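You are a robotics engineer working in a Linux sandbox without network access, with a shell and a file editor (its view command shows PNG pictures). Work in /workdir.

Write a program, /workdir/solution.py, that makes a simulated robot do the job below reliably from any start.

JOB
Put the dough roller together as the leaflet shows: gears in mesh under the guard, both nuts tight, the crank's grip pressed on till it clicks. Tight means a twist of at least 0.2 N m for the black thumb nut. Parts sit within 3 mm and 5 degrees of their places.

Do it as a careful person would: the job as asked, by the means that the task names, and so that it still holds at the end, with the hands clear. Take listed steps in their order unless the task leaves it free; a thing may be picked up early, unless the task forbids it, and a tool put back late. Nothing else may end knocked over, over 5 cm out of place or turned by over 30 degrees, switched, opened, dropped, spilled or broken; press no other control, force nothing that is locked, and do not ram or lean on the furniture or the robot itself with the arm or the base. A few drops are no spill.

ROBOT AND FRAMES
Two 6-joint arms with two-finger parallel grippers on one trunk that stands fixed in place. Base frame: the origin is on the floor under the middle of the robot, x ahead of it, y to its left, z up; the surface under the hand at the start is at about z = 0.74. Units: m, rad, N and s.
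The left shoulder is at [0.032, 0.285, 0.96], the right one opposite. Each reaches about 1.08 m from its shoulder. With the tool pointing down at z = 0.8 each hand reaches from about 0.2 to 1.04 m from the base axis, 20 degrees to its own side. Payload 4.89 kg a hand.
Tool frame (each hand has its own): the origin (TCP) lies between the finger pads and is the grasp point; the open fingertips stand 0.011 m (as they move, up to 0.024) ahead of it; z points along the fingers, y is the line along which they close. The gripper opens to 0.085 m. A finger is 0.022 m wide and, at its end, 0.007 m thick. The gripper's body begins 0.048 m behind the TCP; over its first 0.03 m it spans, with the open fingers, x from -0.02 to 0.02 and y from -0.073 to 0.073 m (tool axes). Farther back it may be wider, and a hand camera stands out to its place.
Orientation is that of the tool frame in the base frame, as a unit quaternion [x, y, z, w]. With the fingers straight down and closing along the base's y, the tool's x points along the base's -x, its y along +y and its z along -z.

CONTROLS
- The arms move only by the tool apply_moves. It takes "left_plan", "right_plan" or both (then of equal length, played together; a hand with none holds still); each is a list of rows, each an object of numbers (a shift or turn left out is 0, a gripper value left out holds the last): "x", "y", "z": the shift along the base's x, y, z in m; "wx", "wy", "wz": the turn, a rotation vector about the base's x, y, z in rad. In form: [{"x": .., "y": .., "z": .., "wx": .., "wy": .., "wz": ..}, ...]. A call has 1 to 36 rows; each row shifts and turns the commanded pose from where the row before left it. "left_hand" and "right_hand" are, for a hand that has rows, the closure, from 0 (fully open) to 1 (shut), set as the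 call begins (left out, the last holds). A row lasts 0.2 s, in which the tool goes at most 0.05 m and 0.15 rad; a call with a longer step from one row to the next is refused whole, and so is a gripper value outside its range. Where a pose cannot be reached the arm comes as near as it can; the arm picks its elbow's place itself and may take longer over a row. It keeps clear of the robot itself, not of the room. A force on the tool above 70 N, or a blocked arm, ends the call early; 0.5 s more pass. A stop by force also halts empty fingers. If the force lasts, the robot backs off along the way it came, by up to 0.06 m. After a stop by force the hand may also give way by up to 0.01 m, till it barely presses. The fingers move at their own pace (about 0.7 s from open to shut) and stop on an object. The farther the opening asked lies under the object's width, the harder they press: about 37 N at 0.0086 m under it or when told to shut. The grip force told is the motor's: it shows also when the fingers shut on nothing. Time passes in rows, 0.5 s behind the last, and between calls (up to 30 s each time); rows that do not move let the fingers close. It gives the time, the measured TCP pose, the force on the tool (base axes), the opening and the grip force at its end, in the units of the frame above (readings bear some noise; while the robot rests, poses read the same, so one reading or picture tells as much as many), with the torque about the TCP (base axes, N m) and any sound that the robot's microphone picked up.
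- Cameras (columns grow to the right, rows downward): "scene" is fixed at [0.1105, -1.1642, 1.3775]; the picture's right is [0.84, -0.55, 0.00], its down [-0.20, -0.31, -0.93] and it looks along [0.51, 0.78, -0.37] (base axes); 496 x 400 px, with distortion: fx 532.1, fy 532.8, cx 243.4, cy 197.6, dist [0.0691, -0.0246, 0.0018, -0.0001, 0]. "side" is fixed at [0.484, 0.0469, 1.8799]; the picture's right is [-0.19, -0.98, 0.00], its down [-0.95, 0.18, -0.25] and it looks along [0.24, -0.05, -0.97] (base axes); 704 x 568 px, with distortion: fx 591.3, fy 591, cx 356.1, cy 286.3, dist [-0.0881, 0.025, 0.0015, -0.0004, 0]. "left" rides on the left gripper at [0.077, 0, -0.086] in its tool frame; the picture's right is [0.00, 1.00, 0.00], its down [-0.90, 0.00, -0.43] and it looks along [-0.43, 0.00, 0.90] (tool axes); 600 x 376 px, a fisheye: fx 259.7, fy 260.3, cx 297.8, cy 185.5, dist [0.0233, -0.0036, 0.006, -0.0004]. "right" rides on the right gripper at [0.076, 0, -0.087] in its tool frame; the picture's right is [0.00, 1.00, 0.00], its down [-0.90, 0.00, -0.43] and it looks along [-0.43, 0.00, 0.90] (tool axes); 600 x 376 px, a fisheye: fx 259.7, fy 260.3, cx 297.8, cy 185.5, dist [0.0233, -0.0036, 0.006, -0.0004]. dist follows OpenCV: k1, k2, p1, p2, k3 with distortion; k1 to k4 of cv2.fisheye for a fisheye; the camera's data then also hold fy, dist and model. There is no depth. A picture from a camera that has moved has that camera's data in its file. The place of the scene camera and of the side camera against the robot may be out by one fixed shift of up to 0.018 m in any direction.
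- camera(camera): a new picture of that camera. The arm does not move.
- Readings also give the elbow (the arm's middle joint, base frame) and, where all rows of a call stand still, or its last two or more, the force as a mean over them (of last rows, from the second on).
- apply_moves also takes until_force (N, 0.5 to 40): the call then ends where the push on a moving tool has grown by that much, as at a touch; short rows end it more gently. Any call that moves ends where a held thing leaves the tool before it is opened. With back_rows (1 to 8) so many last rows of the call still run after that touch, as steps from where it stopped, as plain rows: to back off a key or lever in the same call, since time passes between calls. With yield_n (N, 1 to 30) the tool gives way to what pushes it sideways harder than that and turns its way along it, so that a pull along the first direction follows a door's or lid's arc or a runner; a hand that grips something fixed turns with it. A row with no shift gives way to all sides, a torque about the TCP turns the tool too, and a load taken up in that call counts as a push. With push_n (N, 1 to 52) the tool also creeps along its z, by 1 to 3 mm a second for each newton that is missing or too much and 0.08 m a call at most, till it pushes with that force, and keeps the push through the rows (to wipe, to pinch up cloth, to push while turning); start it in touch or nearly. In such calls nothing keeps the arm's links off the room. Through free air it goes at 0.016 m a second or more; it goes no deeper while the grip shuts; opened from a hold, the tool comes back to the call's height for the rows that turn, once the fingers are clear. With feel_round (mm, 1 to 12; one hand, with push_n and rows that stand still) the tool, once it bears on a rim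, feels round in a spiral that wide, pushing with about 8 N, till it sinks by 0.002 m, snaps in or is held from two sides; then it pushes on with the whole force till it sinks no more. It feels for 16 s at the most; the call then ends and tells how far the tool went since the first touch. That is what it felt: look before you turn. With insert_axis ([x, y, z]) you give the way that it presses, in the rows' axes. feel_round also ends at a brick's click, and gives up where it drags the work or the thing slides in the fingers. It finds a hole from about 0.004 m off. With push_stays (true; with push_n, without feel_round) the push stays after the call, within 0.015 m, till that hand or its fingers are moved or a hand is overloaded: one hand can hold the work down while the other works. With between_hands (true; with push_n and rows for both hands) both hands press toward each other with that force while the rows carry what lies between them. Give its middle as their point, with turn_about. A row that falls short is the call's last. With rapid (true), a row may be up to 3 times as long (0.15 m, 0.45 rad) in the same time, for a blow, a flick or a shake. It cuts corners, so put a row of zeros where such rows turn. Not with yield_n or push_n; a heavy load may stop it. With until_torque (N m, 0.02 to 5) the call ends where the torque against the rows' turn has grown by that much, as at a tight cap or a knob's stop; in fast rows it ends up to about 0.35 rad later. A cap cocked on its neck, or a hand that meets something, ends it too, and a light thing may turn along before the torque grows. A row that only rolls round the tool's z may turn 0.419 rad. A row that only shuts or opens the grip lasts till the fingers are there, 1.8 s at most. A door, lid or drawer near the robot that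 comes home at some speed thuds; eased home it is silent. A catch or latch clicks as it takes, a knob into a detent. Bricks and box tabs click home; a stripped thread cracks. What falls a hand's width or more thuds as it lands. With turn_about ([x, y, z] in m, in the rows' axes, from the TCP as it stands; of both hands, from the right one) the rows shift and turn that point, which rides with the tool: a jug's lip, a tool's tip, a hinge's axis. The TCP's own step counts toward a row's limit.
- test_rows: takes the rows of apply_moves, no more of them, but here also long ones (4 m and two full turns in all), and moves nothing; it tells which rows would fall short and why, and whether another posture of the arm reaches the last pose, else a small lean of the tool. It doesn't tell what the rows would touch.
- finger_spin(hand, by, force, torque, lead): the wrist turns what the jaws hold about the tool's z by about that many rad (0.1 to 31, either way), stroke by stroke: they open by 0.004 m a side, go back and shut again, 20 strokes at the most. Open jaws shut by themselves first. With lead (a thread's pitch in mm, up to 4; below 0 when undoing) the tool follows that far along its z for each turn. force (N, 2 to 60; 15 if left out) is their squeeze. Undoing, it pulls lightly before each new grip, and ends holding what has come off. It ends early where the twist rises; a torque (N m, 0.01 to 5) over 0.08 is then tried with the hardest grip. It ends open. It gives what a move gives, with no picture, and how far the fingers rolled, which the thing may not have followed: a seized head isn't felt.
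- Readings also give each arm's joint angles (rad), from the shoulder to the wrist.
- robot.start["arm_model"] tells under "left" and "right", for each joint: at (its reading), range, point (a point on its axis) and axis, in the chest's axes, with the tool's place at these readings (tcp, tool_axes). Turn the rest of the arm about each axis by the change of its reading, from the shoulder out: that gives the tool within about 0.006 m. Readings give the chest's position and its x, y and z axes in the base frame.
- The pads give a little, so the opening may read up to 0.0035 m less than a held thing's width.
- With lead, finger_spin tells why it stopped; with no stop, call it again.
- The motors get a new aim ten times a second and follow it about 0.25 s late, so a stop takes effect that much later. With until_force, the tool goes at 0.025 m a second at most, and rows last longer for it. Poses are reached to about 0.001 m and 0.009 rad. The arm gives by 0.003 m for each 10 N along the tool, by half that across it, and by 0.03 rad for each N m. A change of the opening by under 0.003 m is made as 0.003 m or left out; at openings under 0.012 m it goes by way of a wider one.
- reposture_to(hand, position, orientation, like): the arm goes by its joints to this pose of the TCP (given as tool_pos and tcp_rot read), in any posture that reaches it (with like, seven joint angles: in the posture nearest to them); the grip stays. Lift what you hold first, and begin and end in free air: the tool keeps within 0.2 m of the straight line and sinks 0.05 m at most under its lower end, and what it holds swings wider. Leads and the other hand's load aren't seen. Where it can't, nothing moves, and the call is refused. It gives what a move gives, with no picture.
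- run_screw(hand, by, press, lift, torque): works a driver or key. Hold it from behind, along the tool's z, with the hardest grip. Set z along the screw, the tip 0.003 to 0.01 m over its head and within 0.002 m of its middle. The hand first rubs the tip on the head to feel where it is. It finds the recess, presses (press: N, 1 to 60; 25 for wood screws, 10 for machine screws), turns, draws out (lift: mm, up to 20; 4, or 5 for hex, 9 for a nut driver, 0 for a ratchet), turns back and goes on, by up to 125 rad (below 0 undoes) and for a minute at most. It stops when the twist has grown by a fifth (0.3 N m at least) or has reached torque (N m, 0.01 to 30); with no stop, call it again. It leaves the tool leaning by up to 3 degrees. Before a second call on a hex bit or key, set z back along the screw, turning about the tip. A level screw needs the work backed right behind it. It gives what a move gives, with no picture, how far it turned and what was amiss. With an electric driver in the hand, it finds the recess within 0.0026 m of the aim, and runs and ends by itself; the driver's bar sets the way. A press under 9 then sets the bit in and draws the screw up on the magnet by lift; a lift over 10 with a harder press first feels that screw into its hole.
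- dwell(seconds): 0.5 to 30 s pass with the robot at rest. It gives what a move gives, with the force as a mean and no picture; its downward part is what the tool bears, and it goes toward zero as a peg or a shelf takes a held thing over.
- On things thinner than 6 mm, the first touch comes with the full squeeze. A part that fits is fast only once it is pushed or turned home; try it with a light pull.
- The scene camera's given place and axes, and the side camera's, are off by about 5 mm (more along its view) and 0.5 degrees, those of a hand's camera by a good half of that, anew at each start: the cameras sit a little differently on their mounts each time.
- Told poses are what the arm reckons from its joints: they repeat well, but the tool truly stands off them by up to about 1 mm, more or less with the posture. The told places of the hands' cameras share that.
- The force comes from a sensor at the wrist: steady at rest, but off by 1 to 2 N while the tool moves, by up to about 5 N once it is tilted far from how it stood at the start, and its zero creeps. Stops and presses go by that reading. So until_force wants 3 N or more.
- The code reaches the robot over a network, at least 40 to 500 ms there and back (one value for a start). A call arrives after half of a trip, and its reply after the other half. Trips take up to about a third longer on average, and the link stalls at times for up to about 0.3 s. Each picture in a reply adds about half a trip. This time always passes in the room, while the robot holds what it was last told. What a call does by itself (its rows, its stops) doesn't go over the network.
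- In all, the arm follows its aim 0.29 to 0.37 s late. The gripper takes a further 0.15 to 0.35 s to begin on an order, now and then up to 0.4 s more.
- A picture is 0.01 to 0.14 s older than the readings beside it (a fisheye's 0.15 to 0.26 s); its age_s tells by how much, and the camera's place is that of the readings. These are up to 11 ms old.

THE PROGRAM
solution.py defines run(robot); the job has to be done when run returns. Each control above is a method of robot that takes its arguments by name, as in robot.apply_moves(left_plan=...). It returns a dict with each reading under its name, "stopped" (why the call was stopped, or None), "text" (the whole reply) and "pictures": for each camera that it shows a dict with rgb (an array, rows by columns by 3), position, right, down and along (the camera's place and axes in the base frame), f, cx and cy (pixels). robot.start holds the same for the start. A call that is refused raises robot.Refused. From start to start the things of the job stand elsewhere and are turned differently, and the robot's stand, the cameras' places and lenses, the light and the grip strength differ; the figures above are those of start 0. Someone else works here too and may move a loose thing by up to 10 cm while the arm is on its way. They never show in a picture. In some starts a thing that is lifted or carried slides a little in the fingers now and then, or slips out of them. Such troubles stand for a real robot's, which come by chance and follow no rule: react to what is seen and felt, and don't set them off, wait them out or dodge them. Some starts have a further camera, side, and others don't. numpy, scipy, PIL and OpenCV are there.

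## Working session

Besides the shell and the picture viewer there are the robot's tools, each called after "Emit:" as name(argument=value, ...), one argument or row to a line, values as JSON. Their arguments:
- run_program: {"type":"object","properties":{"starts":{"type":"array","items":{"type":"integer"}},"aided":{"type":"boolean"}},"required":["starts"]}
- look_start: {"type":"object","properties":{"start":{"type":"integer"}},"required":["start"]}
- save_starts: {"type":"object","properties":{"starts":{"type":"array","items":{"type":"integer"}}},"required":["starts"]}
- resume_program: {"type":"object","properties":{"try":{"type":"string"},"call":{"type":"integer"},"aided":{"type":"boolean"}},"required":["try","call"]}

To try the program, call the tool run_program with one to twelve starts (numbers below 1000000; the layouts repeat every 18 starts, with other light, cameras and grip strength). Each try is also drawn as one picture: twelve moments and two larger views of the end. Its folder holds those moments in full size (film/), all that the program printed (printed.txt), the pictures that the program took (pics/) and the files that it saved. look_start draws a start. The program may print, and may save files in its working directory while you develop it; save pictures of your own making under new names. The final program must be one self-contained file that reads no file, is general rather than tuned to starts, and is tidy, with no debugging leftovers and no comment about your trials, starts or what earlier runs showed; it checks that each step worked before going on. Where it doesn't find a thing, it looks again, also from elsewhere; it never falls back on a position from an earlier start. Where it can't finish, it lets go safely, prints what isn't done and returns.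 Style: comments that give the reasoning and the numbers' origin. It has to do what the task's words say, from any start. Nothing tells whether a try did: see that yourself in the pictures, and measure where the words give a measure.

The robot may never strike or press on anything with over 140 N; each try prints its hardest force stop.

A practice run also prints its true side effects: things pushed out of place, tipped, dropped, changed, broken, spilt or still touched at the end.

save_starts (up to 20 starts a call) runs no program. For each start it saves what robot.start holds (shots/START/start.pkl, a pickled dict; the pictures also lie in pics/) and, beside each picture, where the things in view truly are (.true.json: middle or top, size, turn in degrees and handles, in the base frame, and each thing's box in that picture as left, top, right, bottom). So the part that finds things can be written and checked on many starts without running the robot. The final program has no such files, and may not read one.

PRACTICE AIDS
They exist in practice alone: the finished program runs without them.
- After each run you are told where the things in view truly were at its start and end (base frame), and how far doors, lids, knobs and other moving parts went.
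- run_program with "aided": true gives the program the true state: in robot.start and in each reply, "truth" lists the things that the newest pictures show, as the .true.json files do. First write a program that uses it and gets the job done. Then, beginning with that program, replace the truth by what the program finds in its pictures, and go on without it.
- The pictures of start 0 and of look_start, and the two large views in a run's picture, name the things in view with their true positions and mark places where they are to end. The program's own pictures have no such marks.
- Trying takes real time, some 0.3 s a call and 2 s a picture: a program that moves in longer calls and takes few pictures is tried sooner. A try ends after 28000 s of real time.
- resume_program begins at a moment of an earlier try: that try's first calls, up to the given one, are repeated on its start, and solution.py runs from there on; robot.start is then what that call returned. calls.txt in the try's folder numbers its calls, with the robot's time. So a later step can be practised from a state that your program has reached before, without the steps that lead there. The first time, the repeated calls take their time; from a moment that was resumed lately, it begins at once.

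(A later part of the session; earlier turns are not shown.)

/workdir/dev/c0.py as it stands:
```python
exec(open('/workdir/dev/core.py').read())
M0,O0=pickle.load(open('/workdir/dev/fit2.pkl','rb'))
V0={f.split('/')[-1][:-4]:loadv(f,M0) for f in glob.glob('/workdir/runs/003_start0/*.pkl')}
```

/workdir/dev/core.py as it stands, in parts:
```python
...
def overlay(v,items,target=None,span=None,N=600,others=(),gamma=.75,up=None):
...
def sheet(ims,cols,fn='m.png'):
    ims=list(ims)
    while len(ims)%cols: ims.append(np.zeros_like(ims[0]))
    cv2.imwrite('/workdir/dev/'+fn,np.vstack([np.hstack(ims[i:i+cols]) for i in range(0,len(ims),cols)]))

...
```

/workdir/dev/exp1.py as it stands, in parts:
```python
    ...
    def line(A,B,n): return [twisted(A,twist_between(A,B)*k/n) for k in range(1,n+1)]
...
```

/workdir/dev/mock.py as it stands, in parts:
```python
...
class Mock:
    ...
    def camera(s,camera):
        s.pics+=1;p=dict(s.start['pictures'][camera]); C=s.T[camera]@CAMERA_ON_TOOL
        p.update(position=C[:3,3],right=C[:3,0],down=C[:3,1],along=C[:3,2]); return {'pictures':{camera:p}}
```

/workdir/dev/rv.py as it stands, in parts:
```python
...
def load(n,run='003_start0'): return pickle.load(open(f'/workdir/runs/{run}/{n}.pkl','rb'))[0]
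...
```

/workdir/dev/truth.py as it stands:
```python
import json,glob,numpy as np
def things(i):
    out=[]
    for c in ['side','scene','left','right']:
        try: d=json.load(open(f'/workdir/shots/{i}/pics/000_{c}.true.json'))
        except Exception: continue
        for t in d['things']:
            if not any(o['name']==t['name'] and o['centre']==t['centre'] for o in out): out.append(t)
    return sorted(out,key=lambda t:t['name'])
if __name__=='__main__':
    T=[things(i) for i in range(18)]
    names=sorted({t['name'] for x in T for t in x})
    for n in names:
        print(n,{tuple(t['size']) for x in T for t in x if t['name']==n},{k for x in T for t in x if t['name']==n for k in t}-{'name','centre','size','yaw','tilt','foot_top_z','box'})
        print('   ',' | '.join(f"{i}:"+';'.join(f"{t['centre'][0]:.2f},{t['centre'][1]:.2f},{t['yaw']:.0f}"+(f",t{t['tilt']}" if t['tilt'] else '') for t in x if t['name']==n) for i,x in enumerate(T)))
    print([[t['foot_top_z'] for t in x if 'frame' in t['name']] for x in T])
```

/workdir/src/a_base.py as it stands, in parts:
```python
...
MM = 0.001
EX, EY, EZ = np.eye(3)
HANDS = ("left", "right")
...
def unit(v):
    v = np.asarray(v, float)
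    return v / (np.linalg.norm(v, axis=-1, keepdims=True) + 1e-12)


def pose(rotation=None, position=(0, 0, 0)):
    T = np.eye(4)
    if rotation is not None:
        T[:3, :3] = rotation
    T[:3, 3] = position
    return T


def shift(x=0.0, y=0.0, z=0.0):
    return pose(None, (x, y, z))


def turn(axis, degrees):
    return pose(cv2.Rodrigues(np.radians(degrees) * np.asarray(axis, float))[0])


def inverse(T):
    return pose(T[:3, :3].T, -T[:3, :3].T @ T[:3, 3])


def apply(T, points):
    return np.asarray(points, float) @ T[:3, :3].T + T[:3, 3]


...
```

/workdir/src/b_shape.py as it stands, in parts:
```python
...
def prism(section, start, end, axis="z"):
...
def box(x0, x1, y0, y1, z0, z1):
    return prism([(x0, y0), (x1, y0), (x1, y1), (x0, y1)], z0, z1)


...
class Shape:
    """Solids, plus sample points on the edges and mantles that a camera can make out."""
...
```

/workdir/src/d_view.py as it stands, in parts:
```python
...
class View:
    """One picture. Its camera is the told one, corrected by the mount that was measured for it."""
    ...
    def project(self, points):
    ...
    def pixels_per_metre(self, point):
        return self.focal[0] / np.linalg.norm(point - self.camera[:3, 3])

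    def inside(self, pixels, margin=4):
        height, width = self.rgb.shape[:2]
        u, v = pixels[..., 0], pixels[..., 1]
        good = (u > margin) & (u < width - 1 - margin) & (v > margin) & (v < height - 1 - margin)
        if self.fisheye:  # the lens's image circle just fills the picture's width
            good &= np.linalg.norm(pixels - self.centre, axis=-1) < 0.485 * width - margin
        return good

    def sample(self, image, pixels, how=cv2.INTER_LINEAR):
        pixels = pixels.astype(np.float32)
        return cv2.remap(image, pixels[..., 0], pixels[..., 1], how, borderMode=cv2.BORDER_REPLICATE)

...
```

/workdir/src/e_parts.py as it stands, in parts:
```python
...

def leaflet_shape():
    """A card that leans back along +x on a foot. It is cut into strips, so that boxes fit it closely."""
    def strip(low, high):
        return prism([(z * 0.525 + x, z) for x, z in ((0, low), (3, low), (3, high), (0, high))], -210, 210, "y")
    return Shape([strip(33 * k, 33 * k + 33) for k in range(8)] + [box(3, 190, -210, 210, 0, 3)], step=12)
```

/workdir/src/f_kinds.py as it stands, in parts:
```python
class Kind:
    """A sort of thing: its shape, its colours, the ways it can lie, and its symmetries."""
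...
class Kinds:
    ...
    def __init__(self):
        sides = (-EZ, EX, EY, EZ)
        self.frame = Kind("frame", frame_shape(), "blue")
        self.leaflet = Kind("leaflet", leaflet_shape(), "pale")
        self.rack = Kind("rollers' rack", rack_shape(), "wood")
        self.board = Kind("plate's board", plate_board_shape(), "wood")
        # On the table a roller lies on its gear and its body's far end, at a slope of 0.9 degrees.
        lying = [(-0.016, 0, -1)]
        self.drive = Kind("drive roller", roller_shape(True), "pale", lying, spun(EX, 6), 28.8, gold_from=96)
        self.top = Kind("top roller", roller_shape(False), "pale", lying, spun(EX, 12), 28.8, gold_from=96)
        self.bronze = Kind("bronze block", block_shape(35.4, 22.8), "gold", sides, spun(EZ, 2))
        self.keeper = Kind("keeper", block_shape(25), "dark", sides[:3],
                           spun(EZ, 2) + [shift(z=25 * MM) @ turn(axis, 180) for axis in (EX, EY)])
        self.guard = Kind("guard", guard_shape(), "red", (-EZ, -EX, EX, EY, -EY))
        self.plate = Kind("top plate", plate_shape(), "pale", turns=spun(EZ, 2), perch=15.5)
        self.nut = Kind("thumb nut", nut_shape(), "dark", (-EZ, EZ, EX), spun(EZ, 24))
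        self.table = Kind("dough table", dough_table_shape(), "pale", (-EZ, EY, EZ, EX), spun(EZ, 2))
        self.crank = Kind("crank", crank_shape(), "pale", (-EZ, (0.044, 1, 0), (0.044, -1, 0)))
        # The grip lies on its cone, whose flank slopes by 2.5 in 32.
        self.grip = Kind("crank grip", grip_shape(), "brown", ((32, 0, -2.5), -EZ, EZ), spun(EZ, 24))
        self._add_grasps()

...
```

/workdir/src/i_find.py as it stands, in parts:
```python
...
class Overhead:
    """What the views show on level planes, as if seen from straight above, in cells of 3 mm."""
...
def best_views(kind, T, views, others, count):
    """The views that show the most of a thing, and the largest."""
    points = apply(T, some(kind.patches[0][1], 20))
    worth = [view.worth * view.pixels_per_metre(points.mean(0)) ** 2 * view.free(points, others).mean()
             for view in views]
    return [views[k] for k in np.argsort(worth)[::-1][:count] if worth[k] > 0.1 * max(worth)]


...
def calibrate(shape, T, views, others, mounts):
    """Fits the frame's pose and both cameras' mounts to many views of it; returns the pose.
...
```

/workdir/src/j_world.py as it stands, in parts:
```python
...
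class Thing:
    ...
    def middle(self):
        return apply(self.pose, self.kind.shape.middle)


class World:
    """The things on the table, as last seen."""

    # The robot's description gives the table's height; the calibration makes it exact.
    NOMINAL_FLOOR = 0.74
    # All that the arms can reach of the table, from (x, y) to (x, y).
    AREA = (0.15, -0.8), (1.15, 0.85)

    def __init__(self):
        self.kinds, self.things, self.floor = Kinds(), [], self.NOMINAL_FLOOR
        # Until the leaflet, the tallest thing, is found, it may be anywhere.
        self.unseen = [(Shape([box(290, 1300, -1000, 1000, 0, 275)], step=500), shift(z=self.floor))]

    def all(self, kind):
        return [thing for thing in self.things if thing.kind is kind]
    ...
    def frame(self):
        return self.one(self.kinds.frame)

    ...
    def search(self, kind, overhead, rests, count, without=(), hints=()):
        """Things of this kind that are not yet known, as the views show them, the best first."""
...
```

View /workdir/dev/m.png

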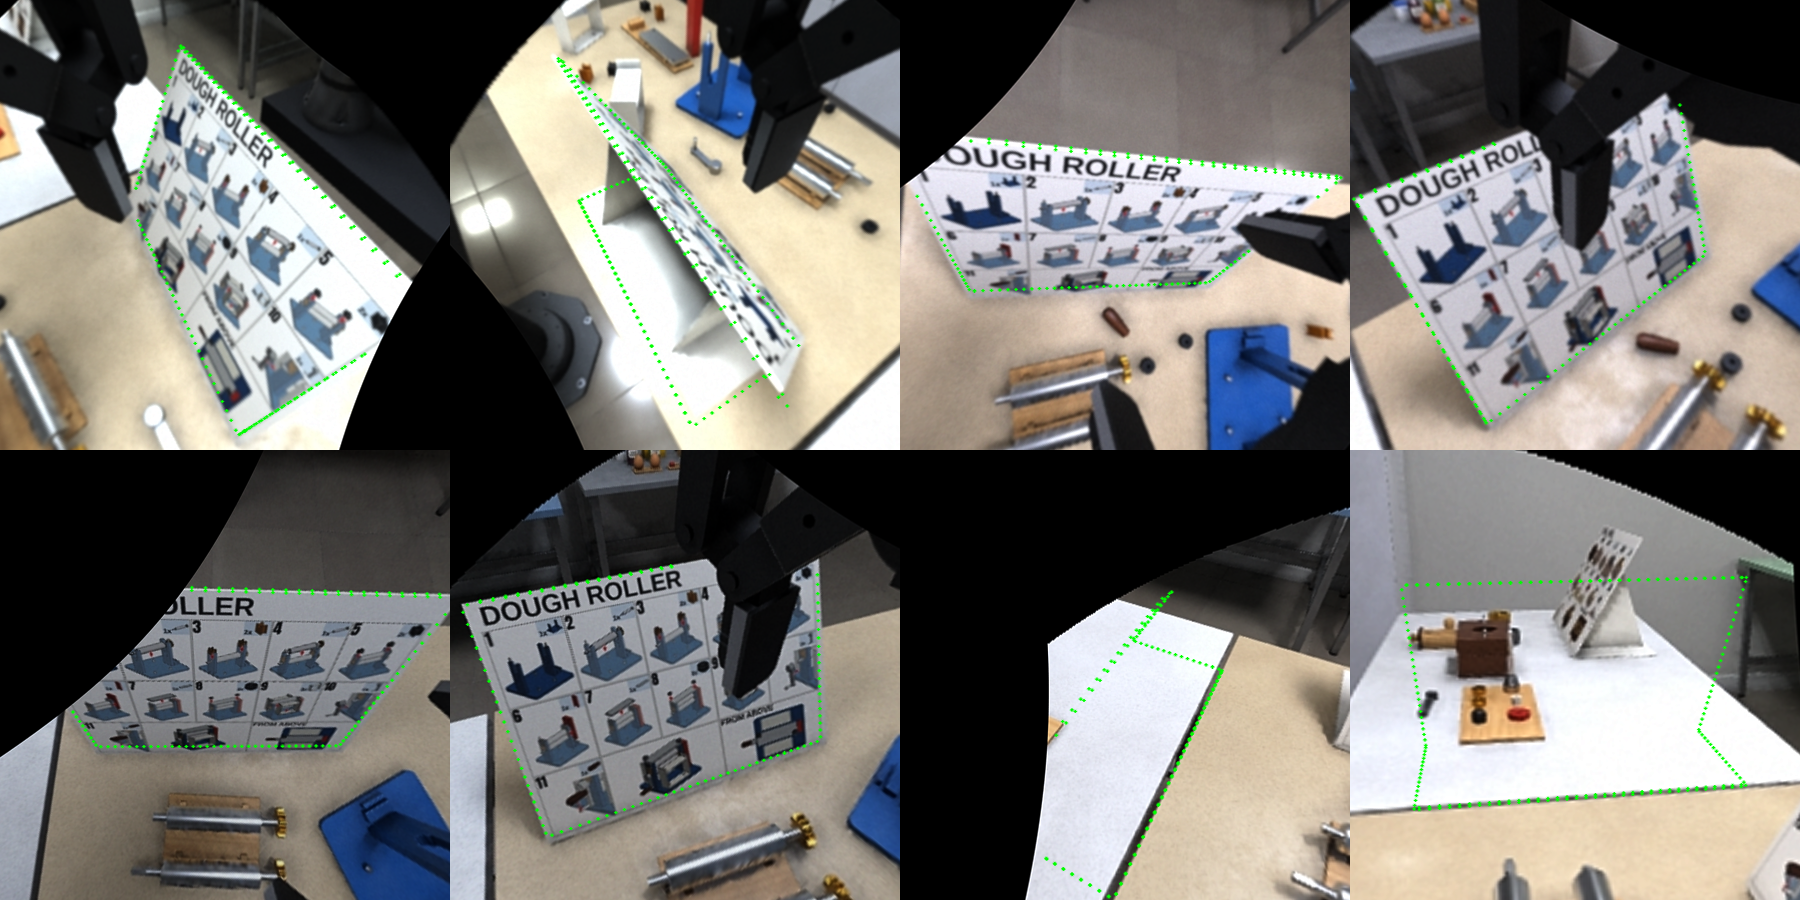

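```bash
cd /workdir; cat > dev/t.py <<'EOF'
exec(open('/workdir/dev/mock.py').read())
ims=[]
D={}
for s in (3,5,7,13):
    log,_,poses=pickle.load(open(f'runs/008_start{s}/log.pkl','rb'))
    M={h:np.eye(4) for h in HANDS};W=World();K=W.kinds
    vs=[View(h,p,M,T,o) for h,p,T,o in log]
    F=calibrate(K.frame.shape,poses[0],vs[12:],[],M)
    D[s]=(M,F,[v.slack for v in vs],poses[1])
    print(s,poses[1][:3,3],np.degrees(np.arctan2(poses[1][1,0],poses[1][0,0])))
    if s==3:
        L=poses[1]
        for v in best_views(K.leaflet,L,vs,[],9): ims.append(overlay(v,[(K.leaflet.shape,L)],N=600,span=.55,gamma=1.5))
pickle.dump(D,open('dev/cal8.pkl','wb'))
sheet(ims[:6],3)
EOF
python3 dev/t.py; grep -l leaflet shots/*/pics/*.true.json | head; python3 - <<'EOF'
import json,glob
for f in sorted(glob.glob('/workdir/shots/*/pics/*.true.json')):
    for t in json.load(open(f))['things']:
        if 'leaflet' in t['name']: print(f[14:],t['centre'],t['size'],t['yaw'],t['tilt'])
EOF
```

```text
3 [ 0.55 -0.25  0.74] 176.16362046998134
5 [0.75 0.34 0.74] 0.19981668098999053
7 [0.8  0.42 0.74] -0.31923081954753535
13 [1.08 0.23 0.74] -178.933278744352
shots/3/pics/000_left.true.json
shots/3/pics/000_right.true.json
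shots/3/pics/000_scene.true.json
shots/3/pics/000_side.true.json
shots/8/pics/000_left.true.json
shots/8/pics/000_right.true.json
shots/8/pics/000_scene.true.json
shots/8/pics/000_side.true.json
/3/pics/000_left.true.json [0.465, -0.244, 0.873] [0.42, 0.193, 0.265] 87.0 0
/3/pics/000_right.true.json [0.465, -0.244, 0.873] [0.42, 0.193, 0.265] 87.0 0
/3/pics/000_scene.true.json [0.465, -0.244, 0.873] [0.42, 0.193, 0.265] 87.0 0
/3/pics/000_side.true.json [0.465, -0.244, 0.873] [0.42, 0.193, 0.265] 87.0 0
/8/pics/000_left.true.json [0.792, 0.446, 0.873] [0.42, 0.193, 0.265] -93.0 0
/8/pics/000_right.true.json [0.792, 0.446, 0.873] [0.42, 0.193, 0.265] -93.0 0
/8/pics/000_scene.true.json [0.792, 0.446, 0.873] [0.42, 0.193, 0.265] -93.0 0
/8/pics/000_side.true.json [0.792, 0.446, 0.873] [0.42, 0.193, 0.265] -93.0 0
```

View /workdir/dev/m.png

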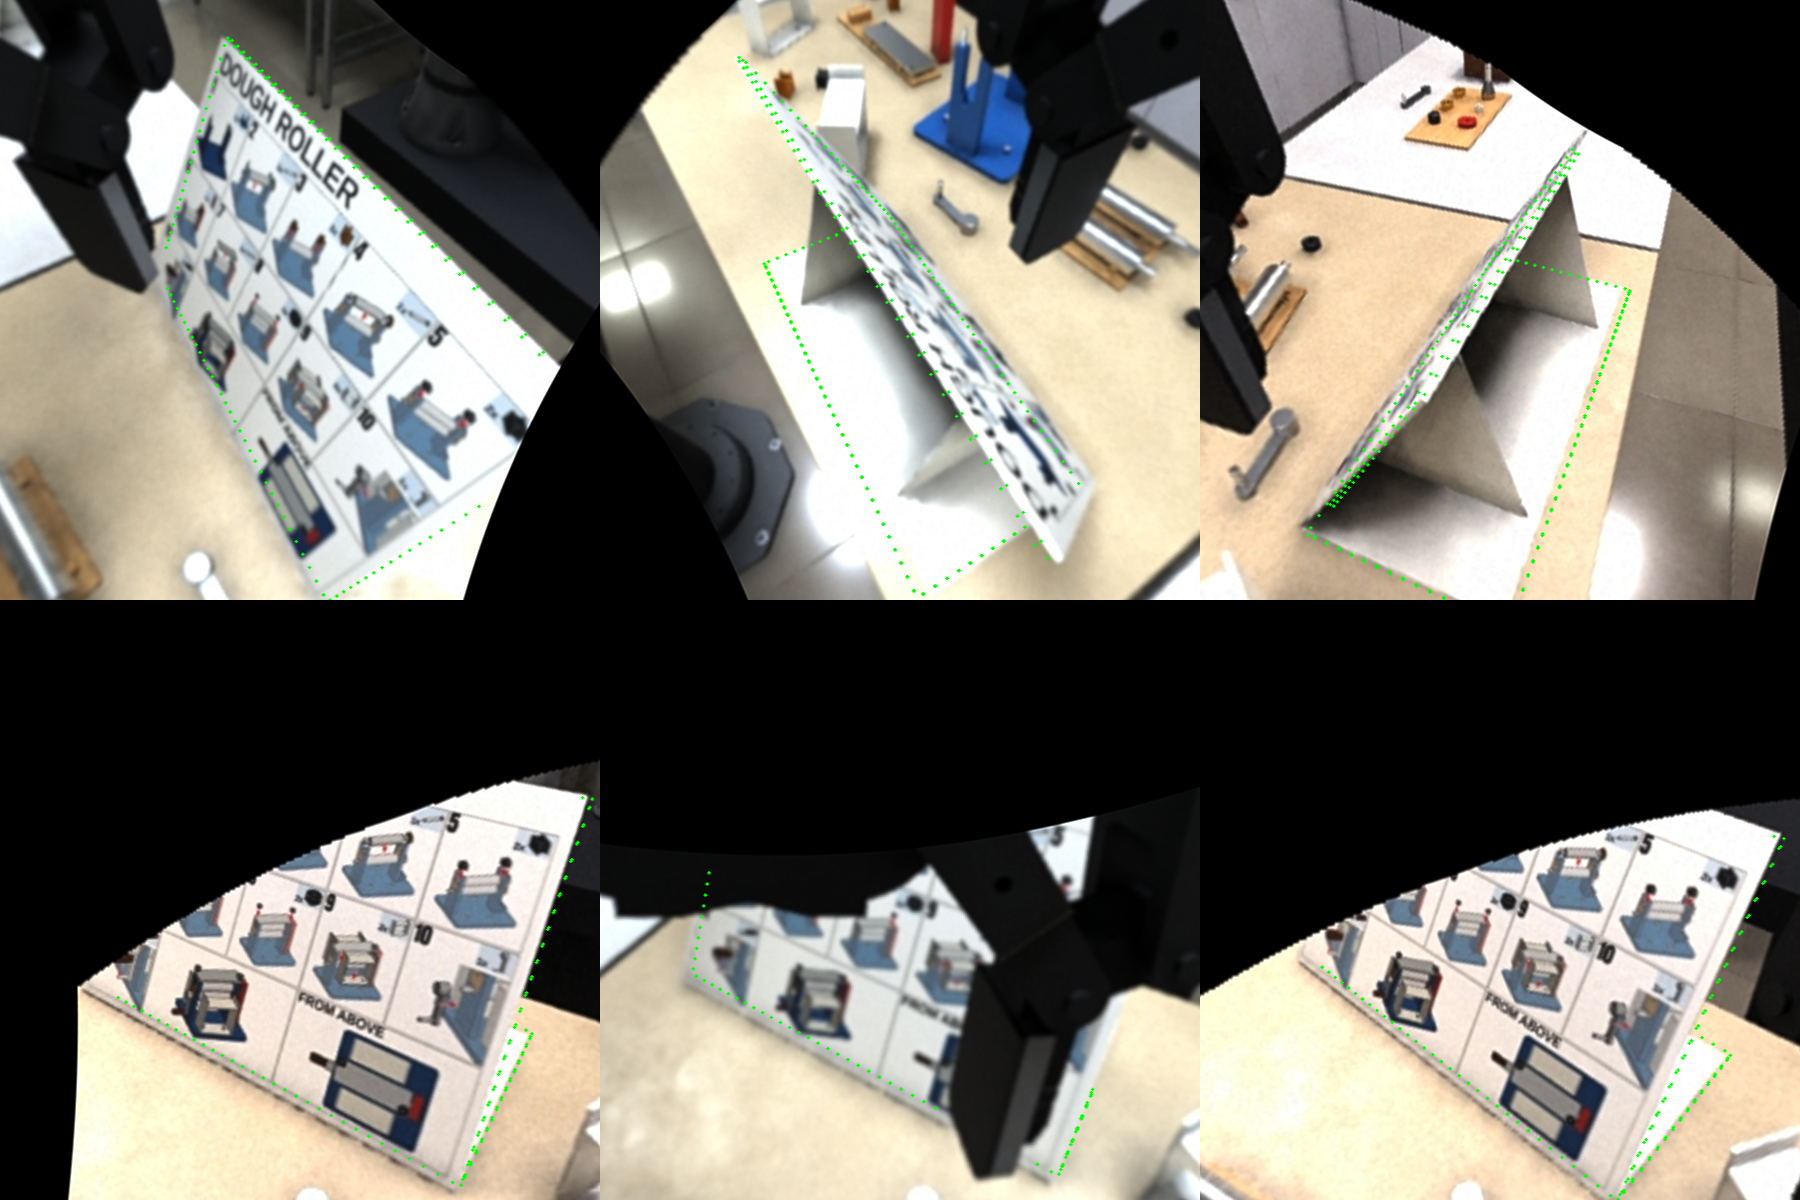

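```bash
cd /workdir; cat > dev/t.py <<'EOF'
exec(open('/workdir/dev/mock.py').read())
D=pickle.load(open('dev/cal8.pkl','rb'))
def views(s):
    log,_,poses=pickle.load(open(f'runs/008_start{s}/log.pkl','rb'));M,F,sl,L=D[s]
    vs=[View(h,p,M,T,o) for h,p,T,o in log]
    for v,x in zip(vs,sl): v.slack=x
    return vs,F,L
def warp(vs,L,x0,sl,res=2.):
    y,z=np.meshgrid(np.arange(230,-230,-res),np.arange(285,-15,-res));P=apply(L,np.dstack([x0+sl*z,y,z])*MM);out=[]
    for v in vs:
        e=apply(inverse(L),v.camera[:3,3]);d=unit(e-[.07,0,.13])@unit([-1,0,sl])
        if d<.35: continue
        px=v.project(P);m=v.sample(v.open_pixels,px,cv2.INTER_NEAREST)*v.inside(px)
        if m.mean()>.3: out.append((v.sample(v.smooth,px),m,d*v.pixels_per_metre(P.mean((0,1)))))
    return out
def ncc(W):
    A=[]
    for im,m,_ in W:
        g=im[...,1];g=g-cv2.GaussianBlur(g,(0,0),4);g=g*cv2.erode(m.astype(np.uint8),np.ones((9,9)));g=g[15:-15,15:-15];A.append(g.ravel()/np.linalg.norm(g))
    A=np.array(A);C=A@A.T;return (C.sum()-len(A))/(len(A)*(len(A)-1))
from scipy.optimize import minimize
ims=[]
for s in (3,5,7):
    vs,F,L=views(s)
    if s==3: L=shift(.465,-.244,.74)@turn(EZ,177)@shift(-.0965)
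    f=lambda p:-ncc(warp(vs,L@turn(EZ,p[2]),p[0],p[1]/100))
    r=minimize(f,[0 if s==3 else -8,54,0],method='Nelder-Mead',options=dict(initial_simplex=np.array([0 if s==3 else -8,54,0])+np.r_[np.zeros((1,3)),np.diag([4,3,1])],maxfev=80));print(s,r.x,r.fun)
    W=warp(vs,L@turn(EZ,r.x[2]),r.x[0],r.x[1]/100,.55)
    im=sum(i*m[...,None]*w**3 for i,m,w in W)/(1e-6+sum(m[...,None]*w**3 for i,m,w in W));im=np.ascontiguousarray(im.clip(0,255).astype(np.uint8)[...,::-1])
    for y in range(-200,201,50): cv2.putText(im,str(y),(int((230-y)/.55)-10,12),0,.4,(0,0,255));cv2.line(im,(int((230-y)/.55),14),(int((230-y)/.55),24),(0,0,255))
    for z in range(0,281,40): cv2.putText(im,str(z),(0,int((285-z)/.55)+4),0,.4,(0,0,255));cv2.line(im,(25,int((285-z)/.55)),(35,int((285-z)/.55)),(0,0,255))
    ims.append(im)
sheet(ims,2)
EOF
python3 dev/t.py
```

```text
3 [-3.63 57.54 -0.35] -0.4666037857532501
5 [-11.13  57.62  -0.15] -0.5444251298904419
7 [-18.41  57.49   0.69] -0.5327244400978088
```

View /workdir/dev/m.png

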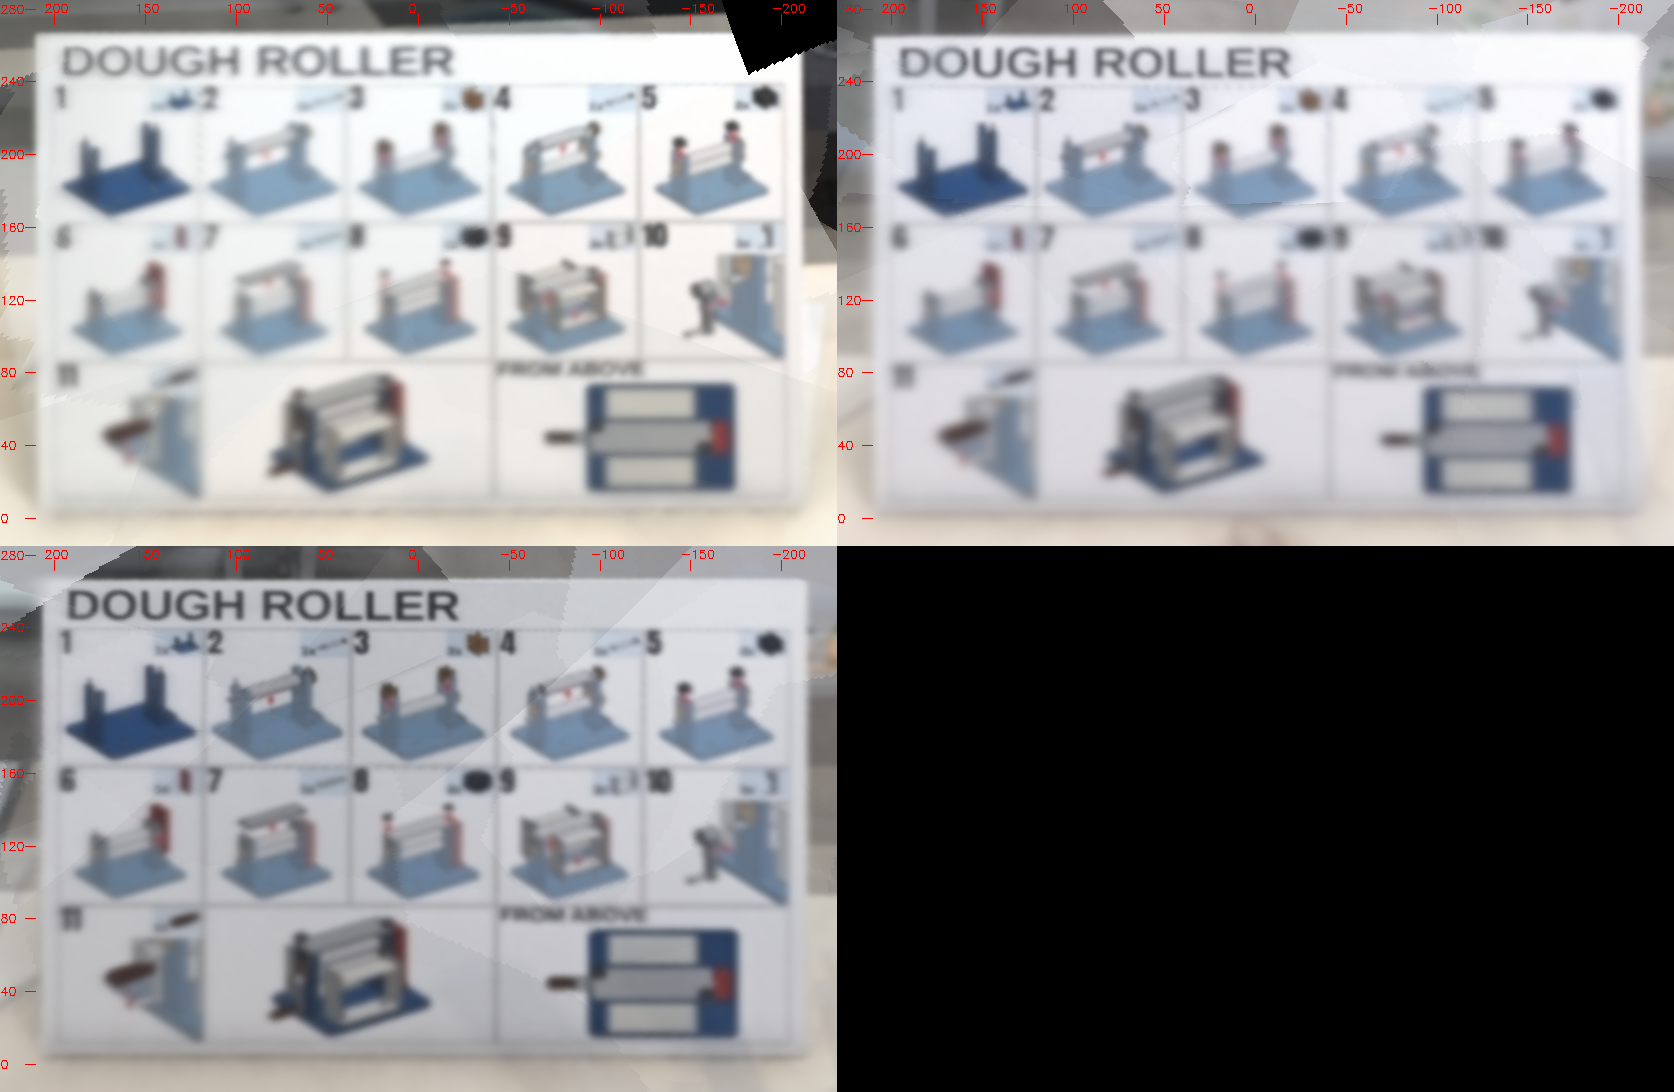

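```bash
cd /workdir; python3 - <<'EOF'
import re
p='src/e_parts.py';s=open(p).read()
a=s.index('def leaflet_shape')
s=s[:a]+'''def on_leaflet(y, z, behind=0.0):
    """A point of the card, which leans back along +x by 30 degrees."""
    return (z - 5) * np.tan(np.radians(30)) + behind, y, z


def leaflet_shape():
    """The card on its foot. It is cut into strips, so that boxes fit it closely."""
    def strip(low, high):
        section = [on_leaflet(0, z, behind)[::2] for behind, z in ((0, low), (3, low), (3, high), (0, high))]
        return prism(section, -210, 210, "y")
    heights = np.linspace(5, 265, 9)
    return Shape([*map(strip, heights, heights[1:]), box(0, 193, -210, 210, 0, 5)], step=12)


# Where the leaflet's pictures show the frame's blue base, as (y, z).
LEAFLET_BLUES = [(160, 180), (82, 178), (0, 178), (-80, 178), (-160, 178), (160, 100), (82, 100), (0, 100),
                 (-82, 100), (-183, 118), (130, 45), (-165, 25), (-165, 63)]
'''
open(p,'w').write(s)
p='src/f_kinds.py';s=open(p).read()
s=s.replace('''        self.rack = Kind(''','''        self.leaflet.patches.append(("blue", MM * np.array([on_leaflet(y, z) for y, z in LEAFLET_BLUES])))
        self.rack = Kind(''')
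open(p,'w').write(s)
p='src/j_world.py';s=open(p).read()
s=s.replace("(1.15, 0.85)","(1.25, 0.85)")
open(p,'w').write(s)
EOF
cat > dev/t.py <<'EOF'
exec(open('/workdir/dev/mock.py').read())
import time,os
ims=[]
for d in sorted(glob.glob('runs/005_start*'))+sorted(glob.glob('runs/008_start*')):
    x=pickle.load(open(d+'/log.pkl','rb'));M={h:np.eye(4) for h in HANDS};W=World();K=W.kinds
    vs=[View(l[0],l[-3],M,l[-2],l[-1]) for l in x[0]][:12]
    t=time.time();O=Overhead(vs,.74,*W.AREA)
    R=W.search(K.frame,O,[K.frame.first_rest],3);W.things+=R[:1];print(d[5:],'frame',[round(float(r.quality),2) for r in R],end=' ')
    R=W.search(K.leaflet,O,[K.leaflet.first_rest],4)
    print([round(float(r.quality),2) for r in R],R[0].middle[:2],round(np.degrees(np.arctan2(R[0].pose[1,0],R[0].pose[0,0]))),round(time.time()-t,1))
    L=R[0].pose
    for v in best_views(K.leaflet,L,vs,[],1): ims.append(overlay(v,[(K.leaflet.shape,L)],N=360,span=.65,gamma=1.5))
sheet(ims,5)
EOF
python3 dev/t.py
```

```text
005_start0 frame [0.52, 0.42, 0.13] [0.44, 0.19, 0.22, 0.03] [1.08 0.23] -4 5.7
005_start1 frame [0.57, 0.44, 0.16] [0.41, 0.23, 0.22, 0.08] [0.93 0.23] -5 5.8
005_start2 frame [0.59, 0.47, 0.17] [0.42, 0.28, 0.11] [1.06 0.33] -2 5.0
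005_start3 frame [0.61, 0.48, 0.1] [0.24, 0.1, 0.11, 0.07] [ 0.47 -0.24] 177 4.3
005_start4 frame [0.56, 0.46, 0.14] [0.45, 0.26, 0.22, 0.17] [1.11 0.52] 2 4.5
005_start5 frame [0.55, 0.43, 0.12] [0.34, 0.16, 0.16] [0.84 0.33] 0 4.4
005_start6 frame [0.54, 0.4, 0.1] [0.49, 0.25, 0.06, 0.05] [1.  0.4] -1 4.3
005_start7 frame [0.53, 0.41, 0.15] [0.39, 0.23, 0.24, 0.17] [0.88 0.43] 0 4.6
005_start8 frame [0.49, 0.36, 0.13] [0.57, 0.31, 0.3] [0.79 0.45] -3 4.0
008_start13 frame [0.36, 0.31, 0.16] [0.39, 0.22, 0.23, 0.12] [1.12 0.19] 1 4.9
008_start3 frame [0.42, 0.31, 0.16] [0.28, 0.14, 0.12] [ 0.47 -0.24] 177 4.9
008_start5 frame [0.43, 0.32, 0.12] [0.29, 0.16, 0.15, 0.1] [0.84 0.33] 0 5.3
008_start7 frame [0.42, 0.3, 0.13] [0.43, 0.23, 0.19, 0.16] [0.88 0.42] 0 5.1
```

View /workdir/dev/m.png

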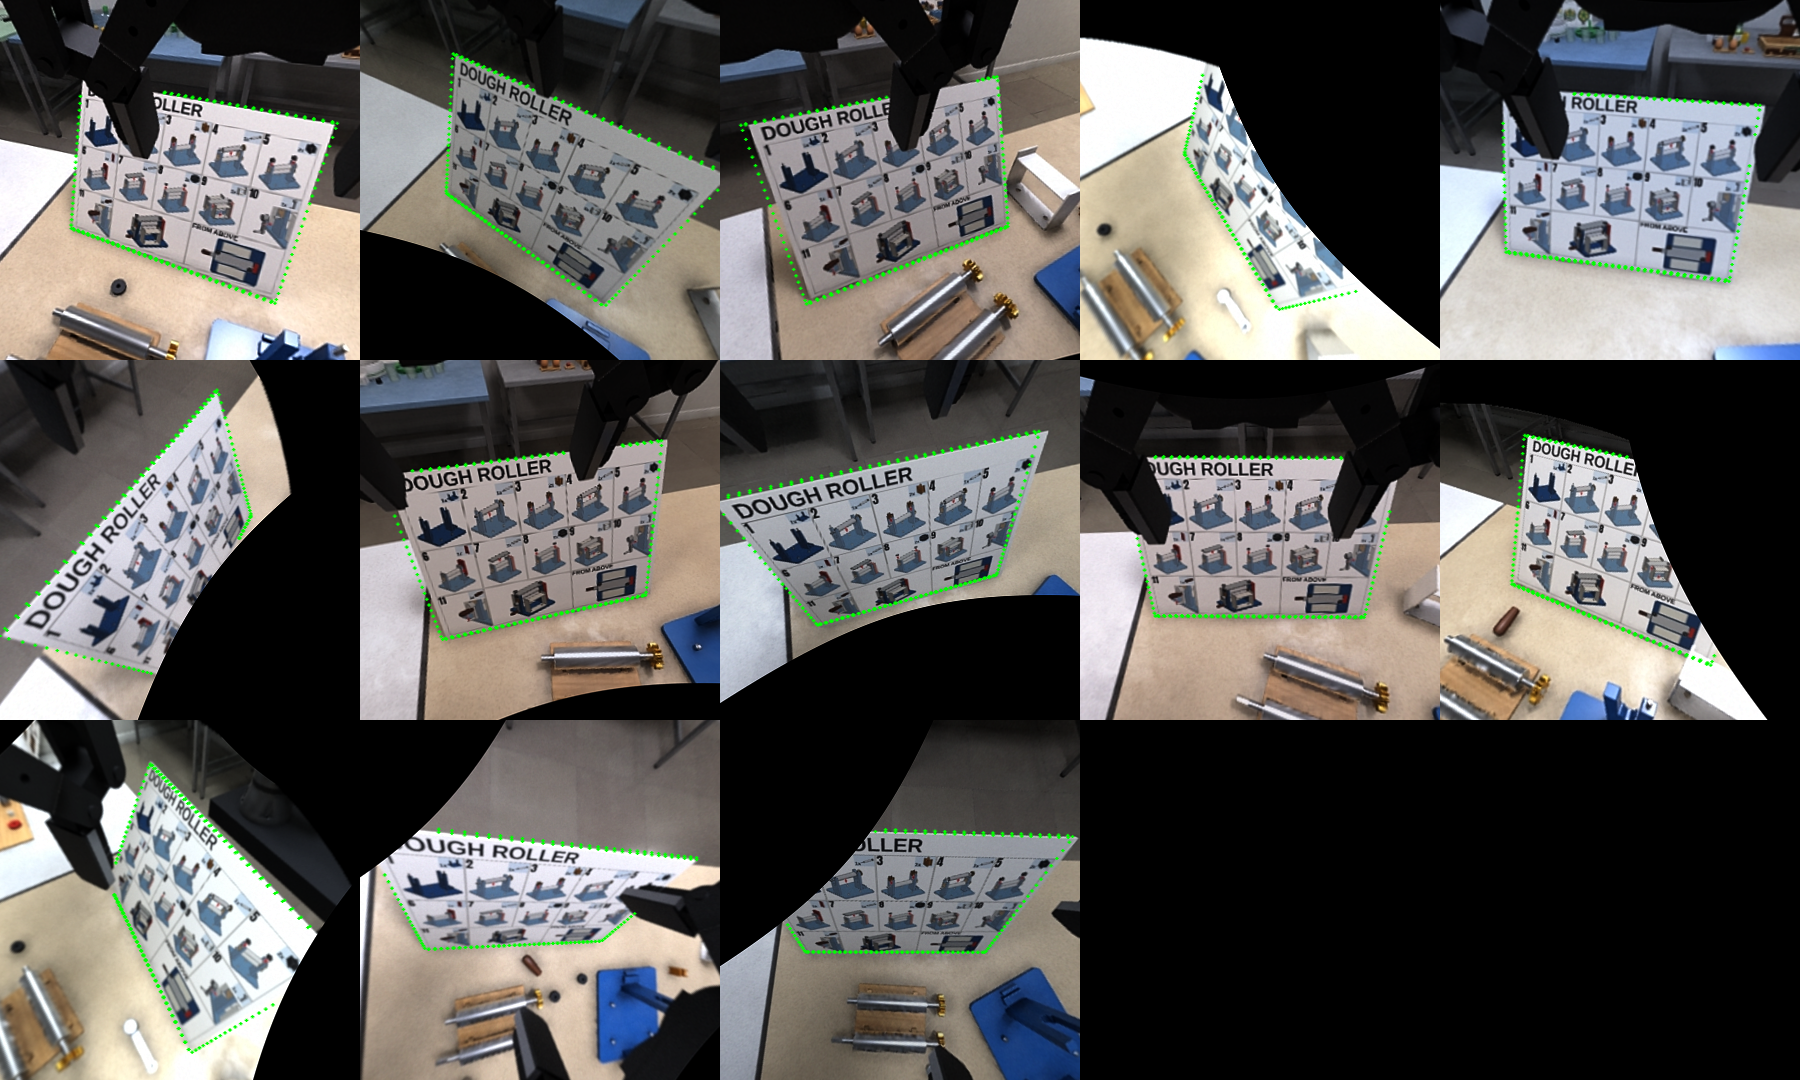

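```bash
cd /workdir; ls runs/004_start0/*.pkl | tr '\n' ' '; sed -n 1,54p dev/exp1.py | grep -n -i "under\|dump" ; cat > dev/t.py <<'EOF'
exec(open('/workdir/dev/c0.py').read())
ims=[]
for n in ('crank','grip','nut'):
    x=pickle.load(open(f'runs/004_start0/{n}_under.pkl','rb'));p=x[0]
    im=p['rgb'][...,::-1];ims.append(im)
sheet(ims,3)
EOF
python3 dev/t.py
```

```text
runs/004_start0/bronze_0.pkl runs/004_start0/bronze_1.pkl runs/004_start0/crank_0.pkl runs/004_start0/crank_1.pkl runs/004_start0/crank_under.pkl runs/004_start0/grip_0.pkl runs/004_start0/grip_1.pkl runs/004_start0/grip_under.pkl runs/004_start0/guard_0.pkl runs/004_start0/guard_1.pkl runs/004_start0/keeper_0.pkl runs/004_start0/keeper_1.pkl runs/004_start0/long_0.pkl runs/004_start0/long_1.pkl runs/004_start0/nut_0.pkl runs/004_start0/nut_1.pkl runs/004_start0/nut_under.pkl runs/004_start0/plate_0.pkl runs/004_start0/plate_1.pkl runs/004_start0/table_0.pkl runs/004_start0/table_1.pkl 54:    pickle.dump(log,open('log.pkl','wb'))
```

View /workdir/dev/m.png

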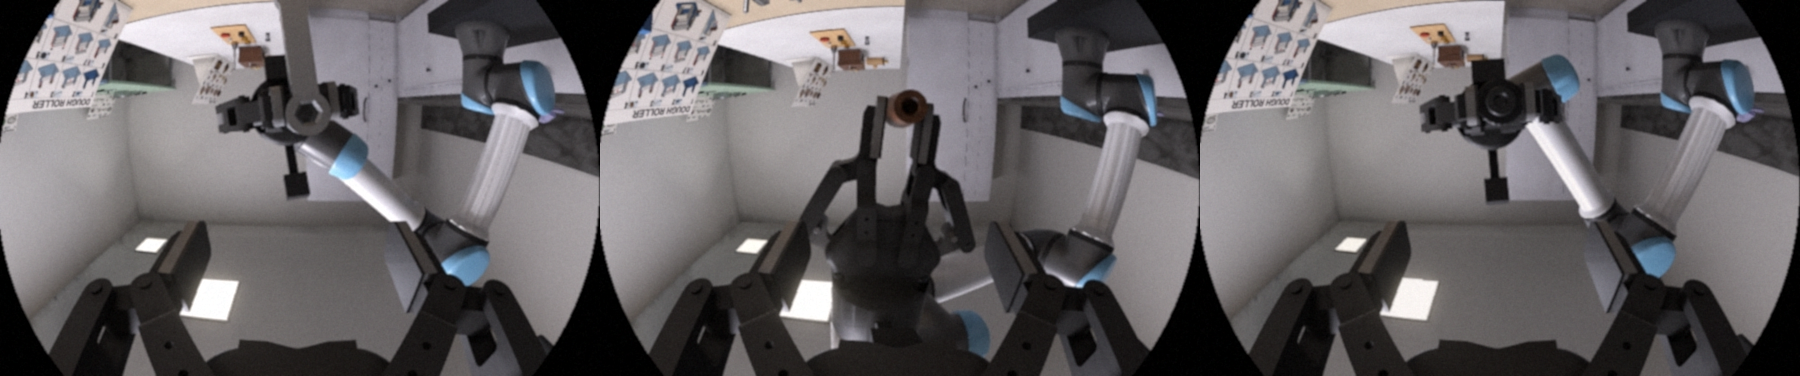

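```bash
cd /workdir; cat > dev/t.py <<'EOF'
exec(open('/workdir/dev/c0.py').read())
ims=[]
for n,(u,v) in (('crank',(308,108)),('grip',(308,108)),('nut',(302,102))):
    x=pickle.load(open(f'runs/004_start0/{n}_under.pkl','rb'));p=x[0]
    im=p['rgb'][v-40:v+40,u-40:u+40,::-1];im=(255*(im/255.)**.6).astype(np.uint8);ims.append(cv2.resize(im,(480,480),interpolation=cv2.INTER_CUBIC))
sheet(ims,3)
EOF
python3 dev/t.py
```

```text
(no output)
```

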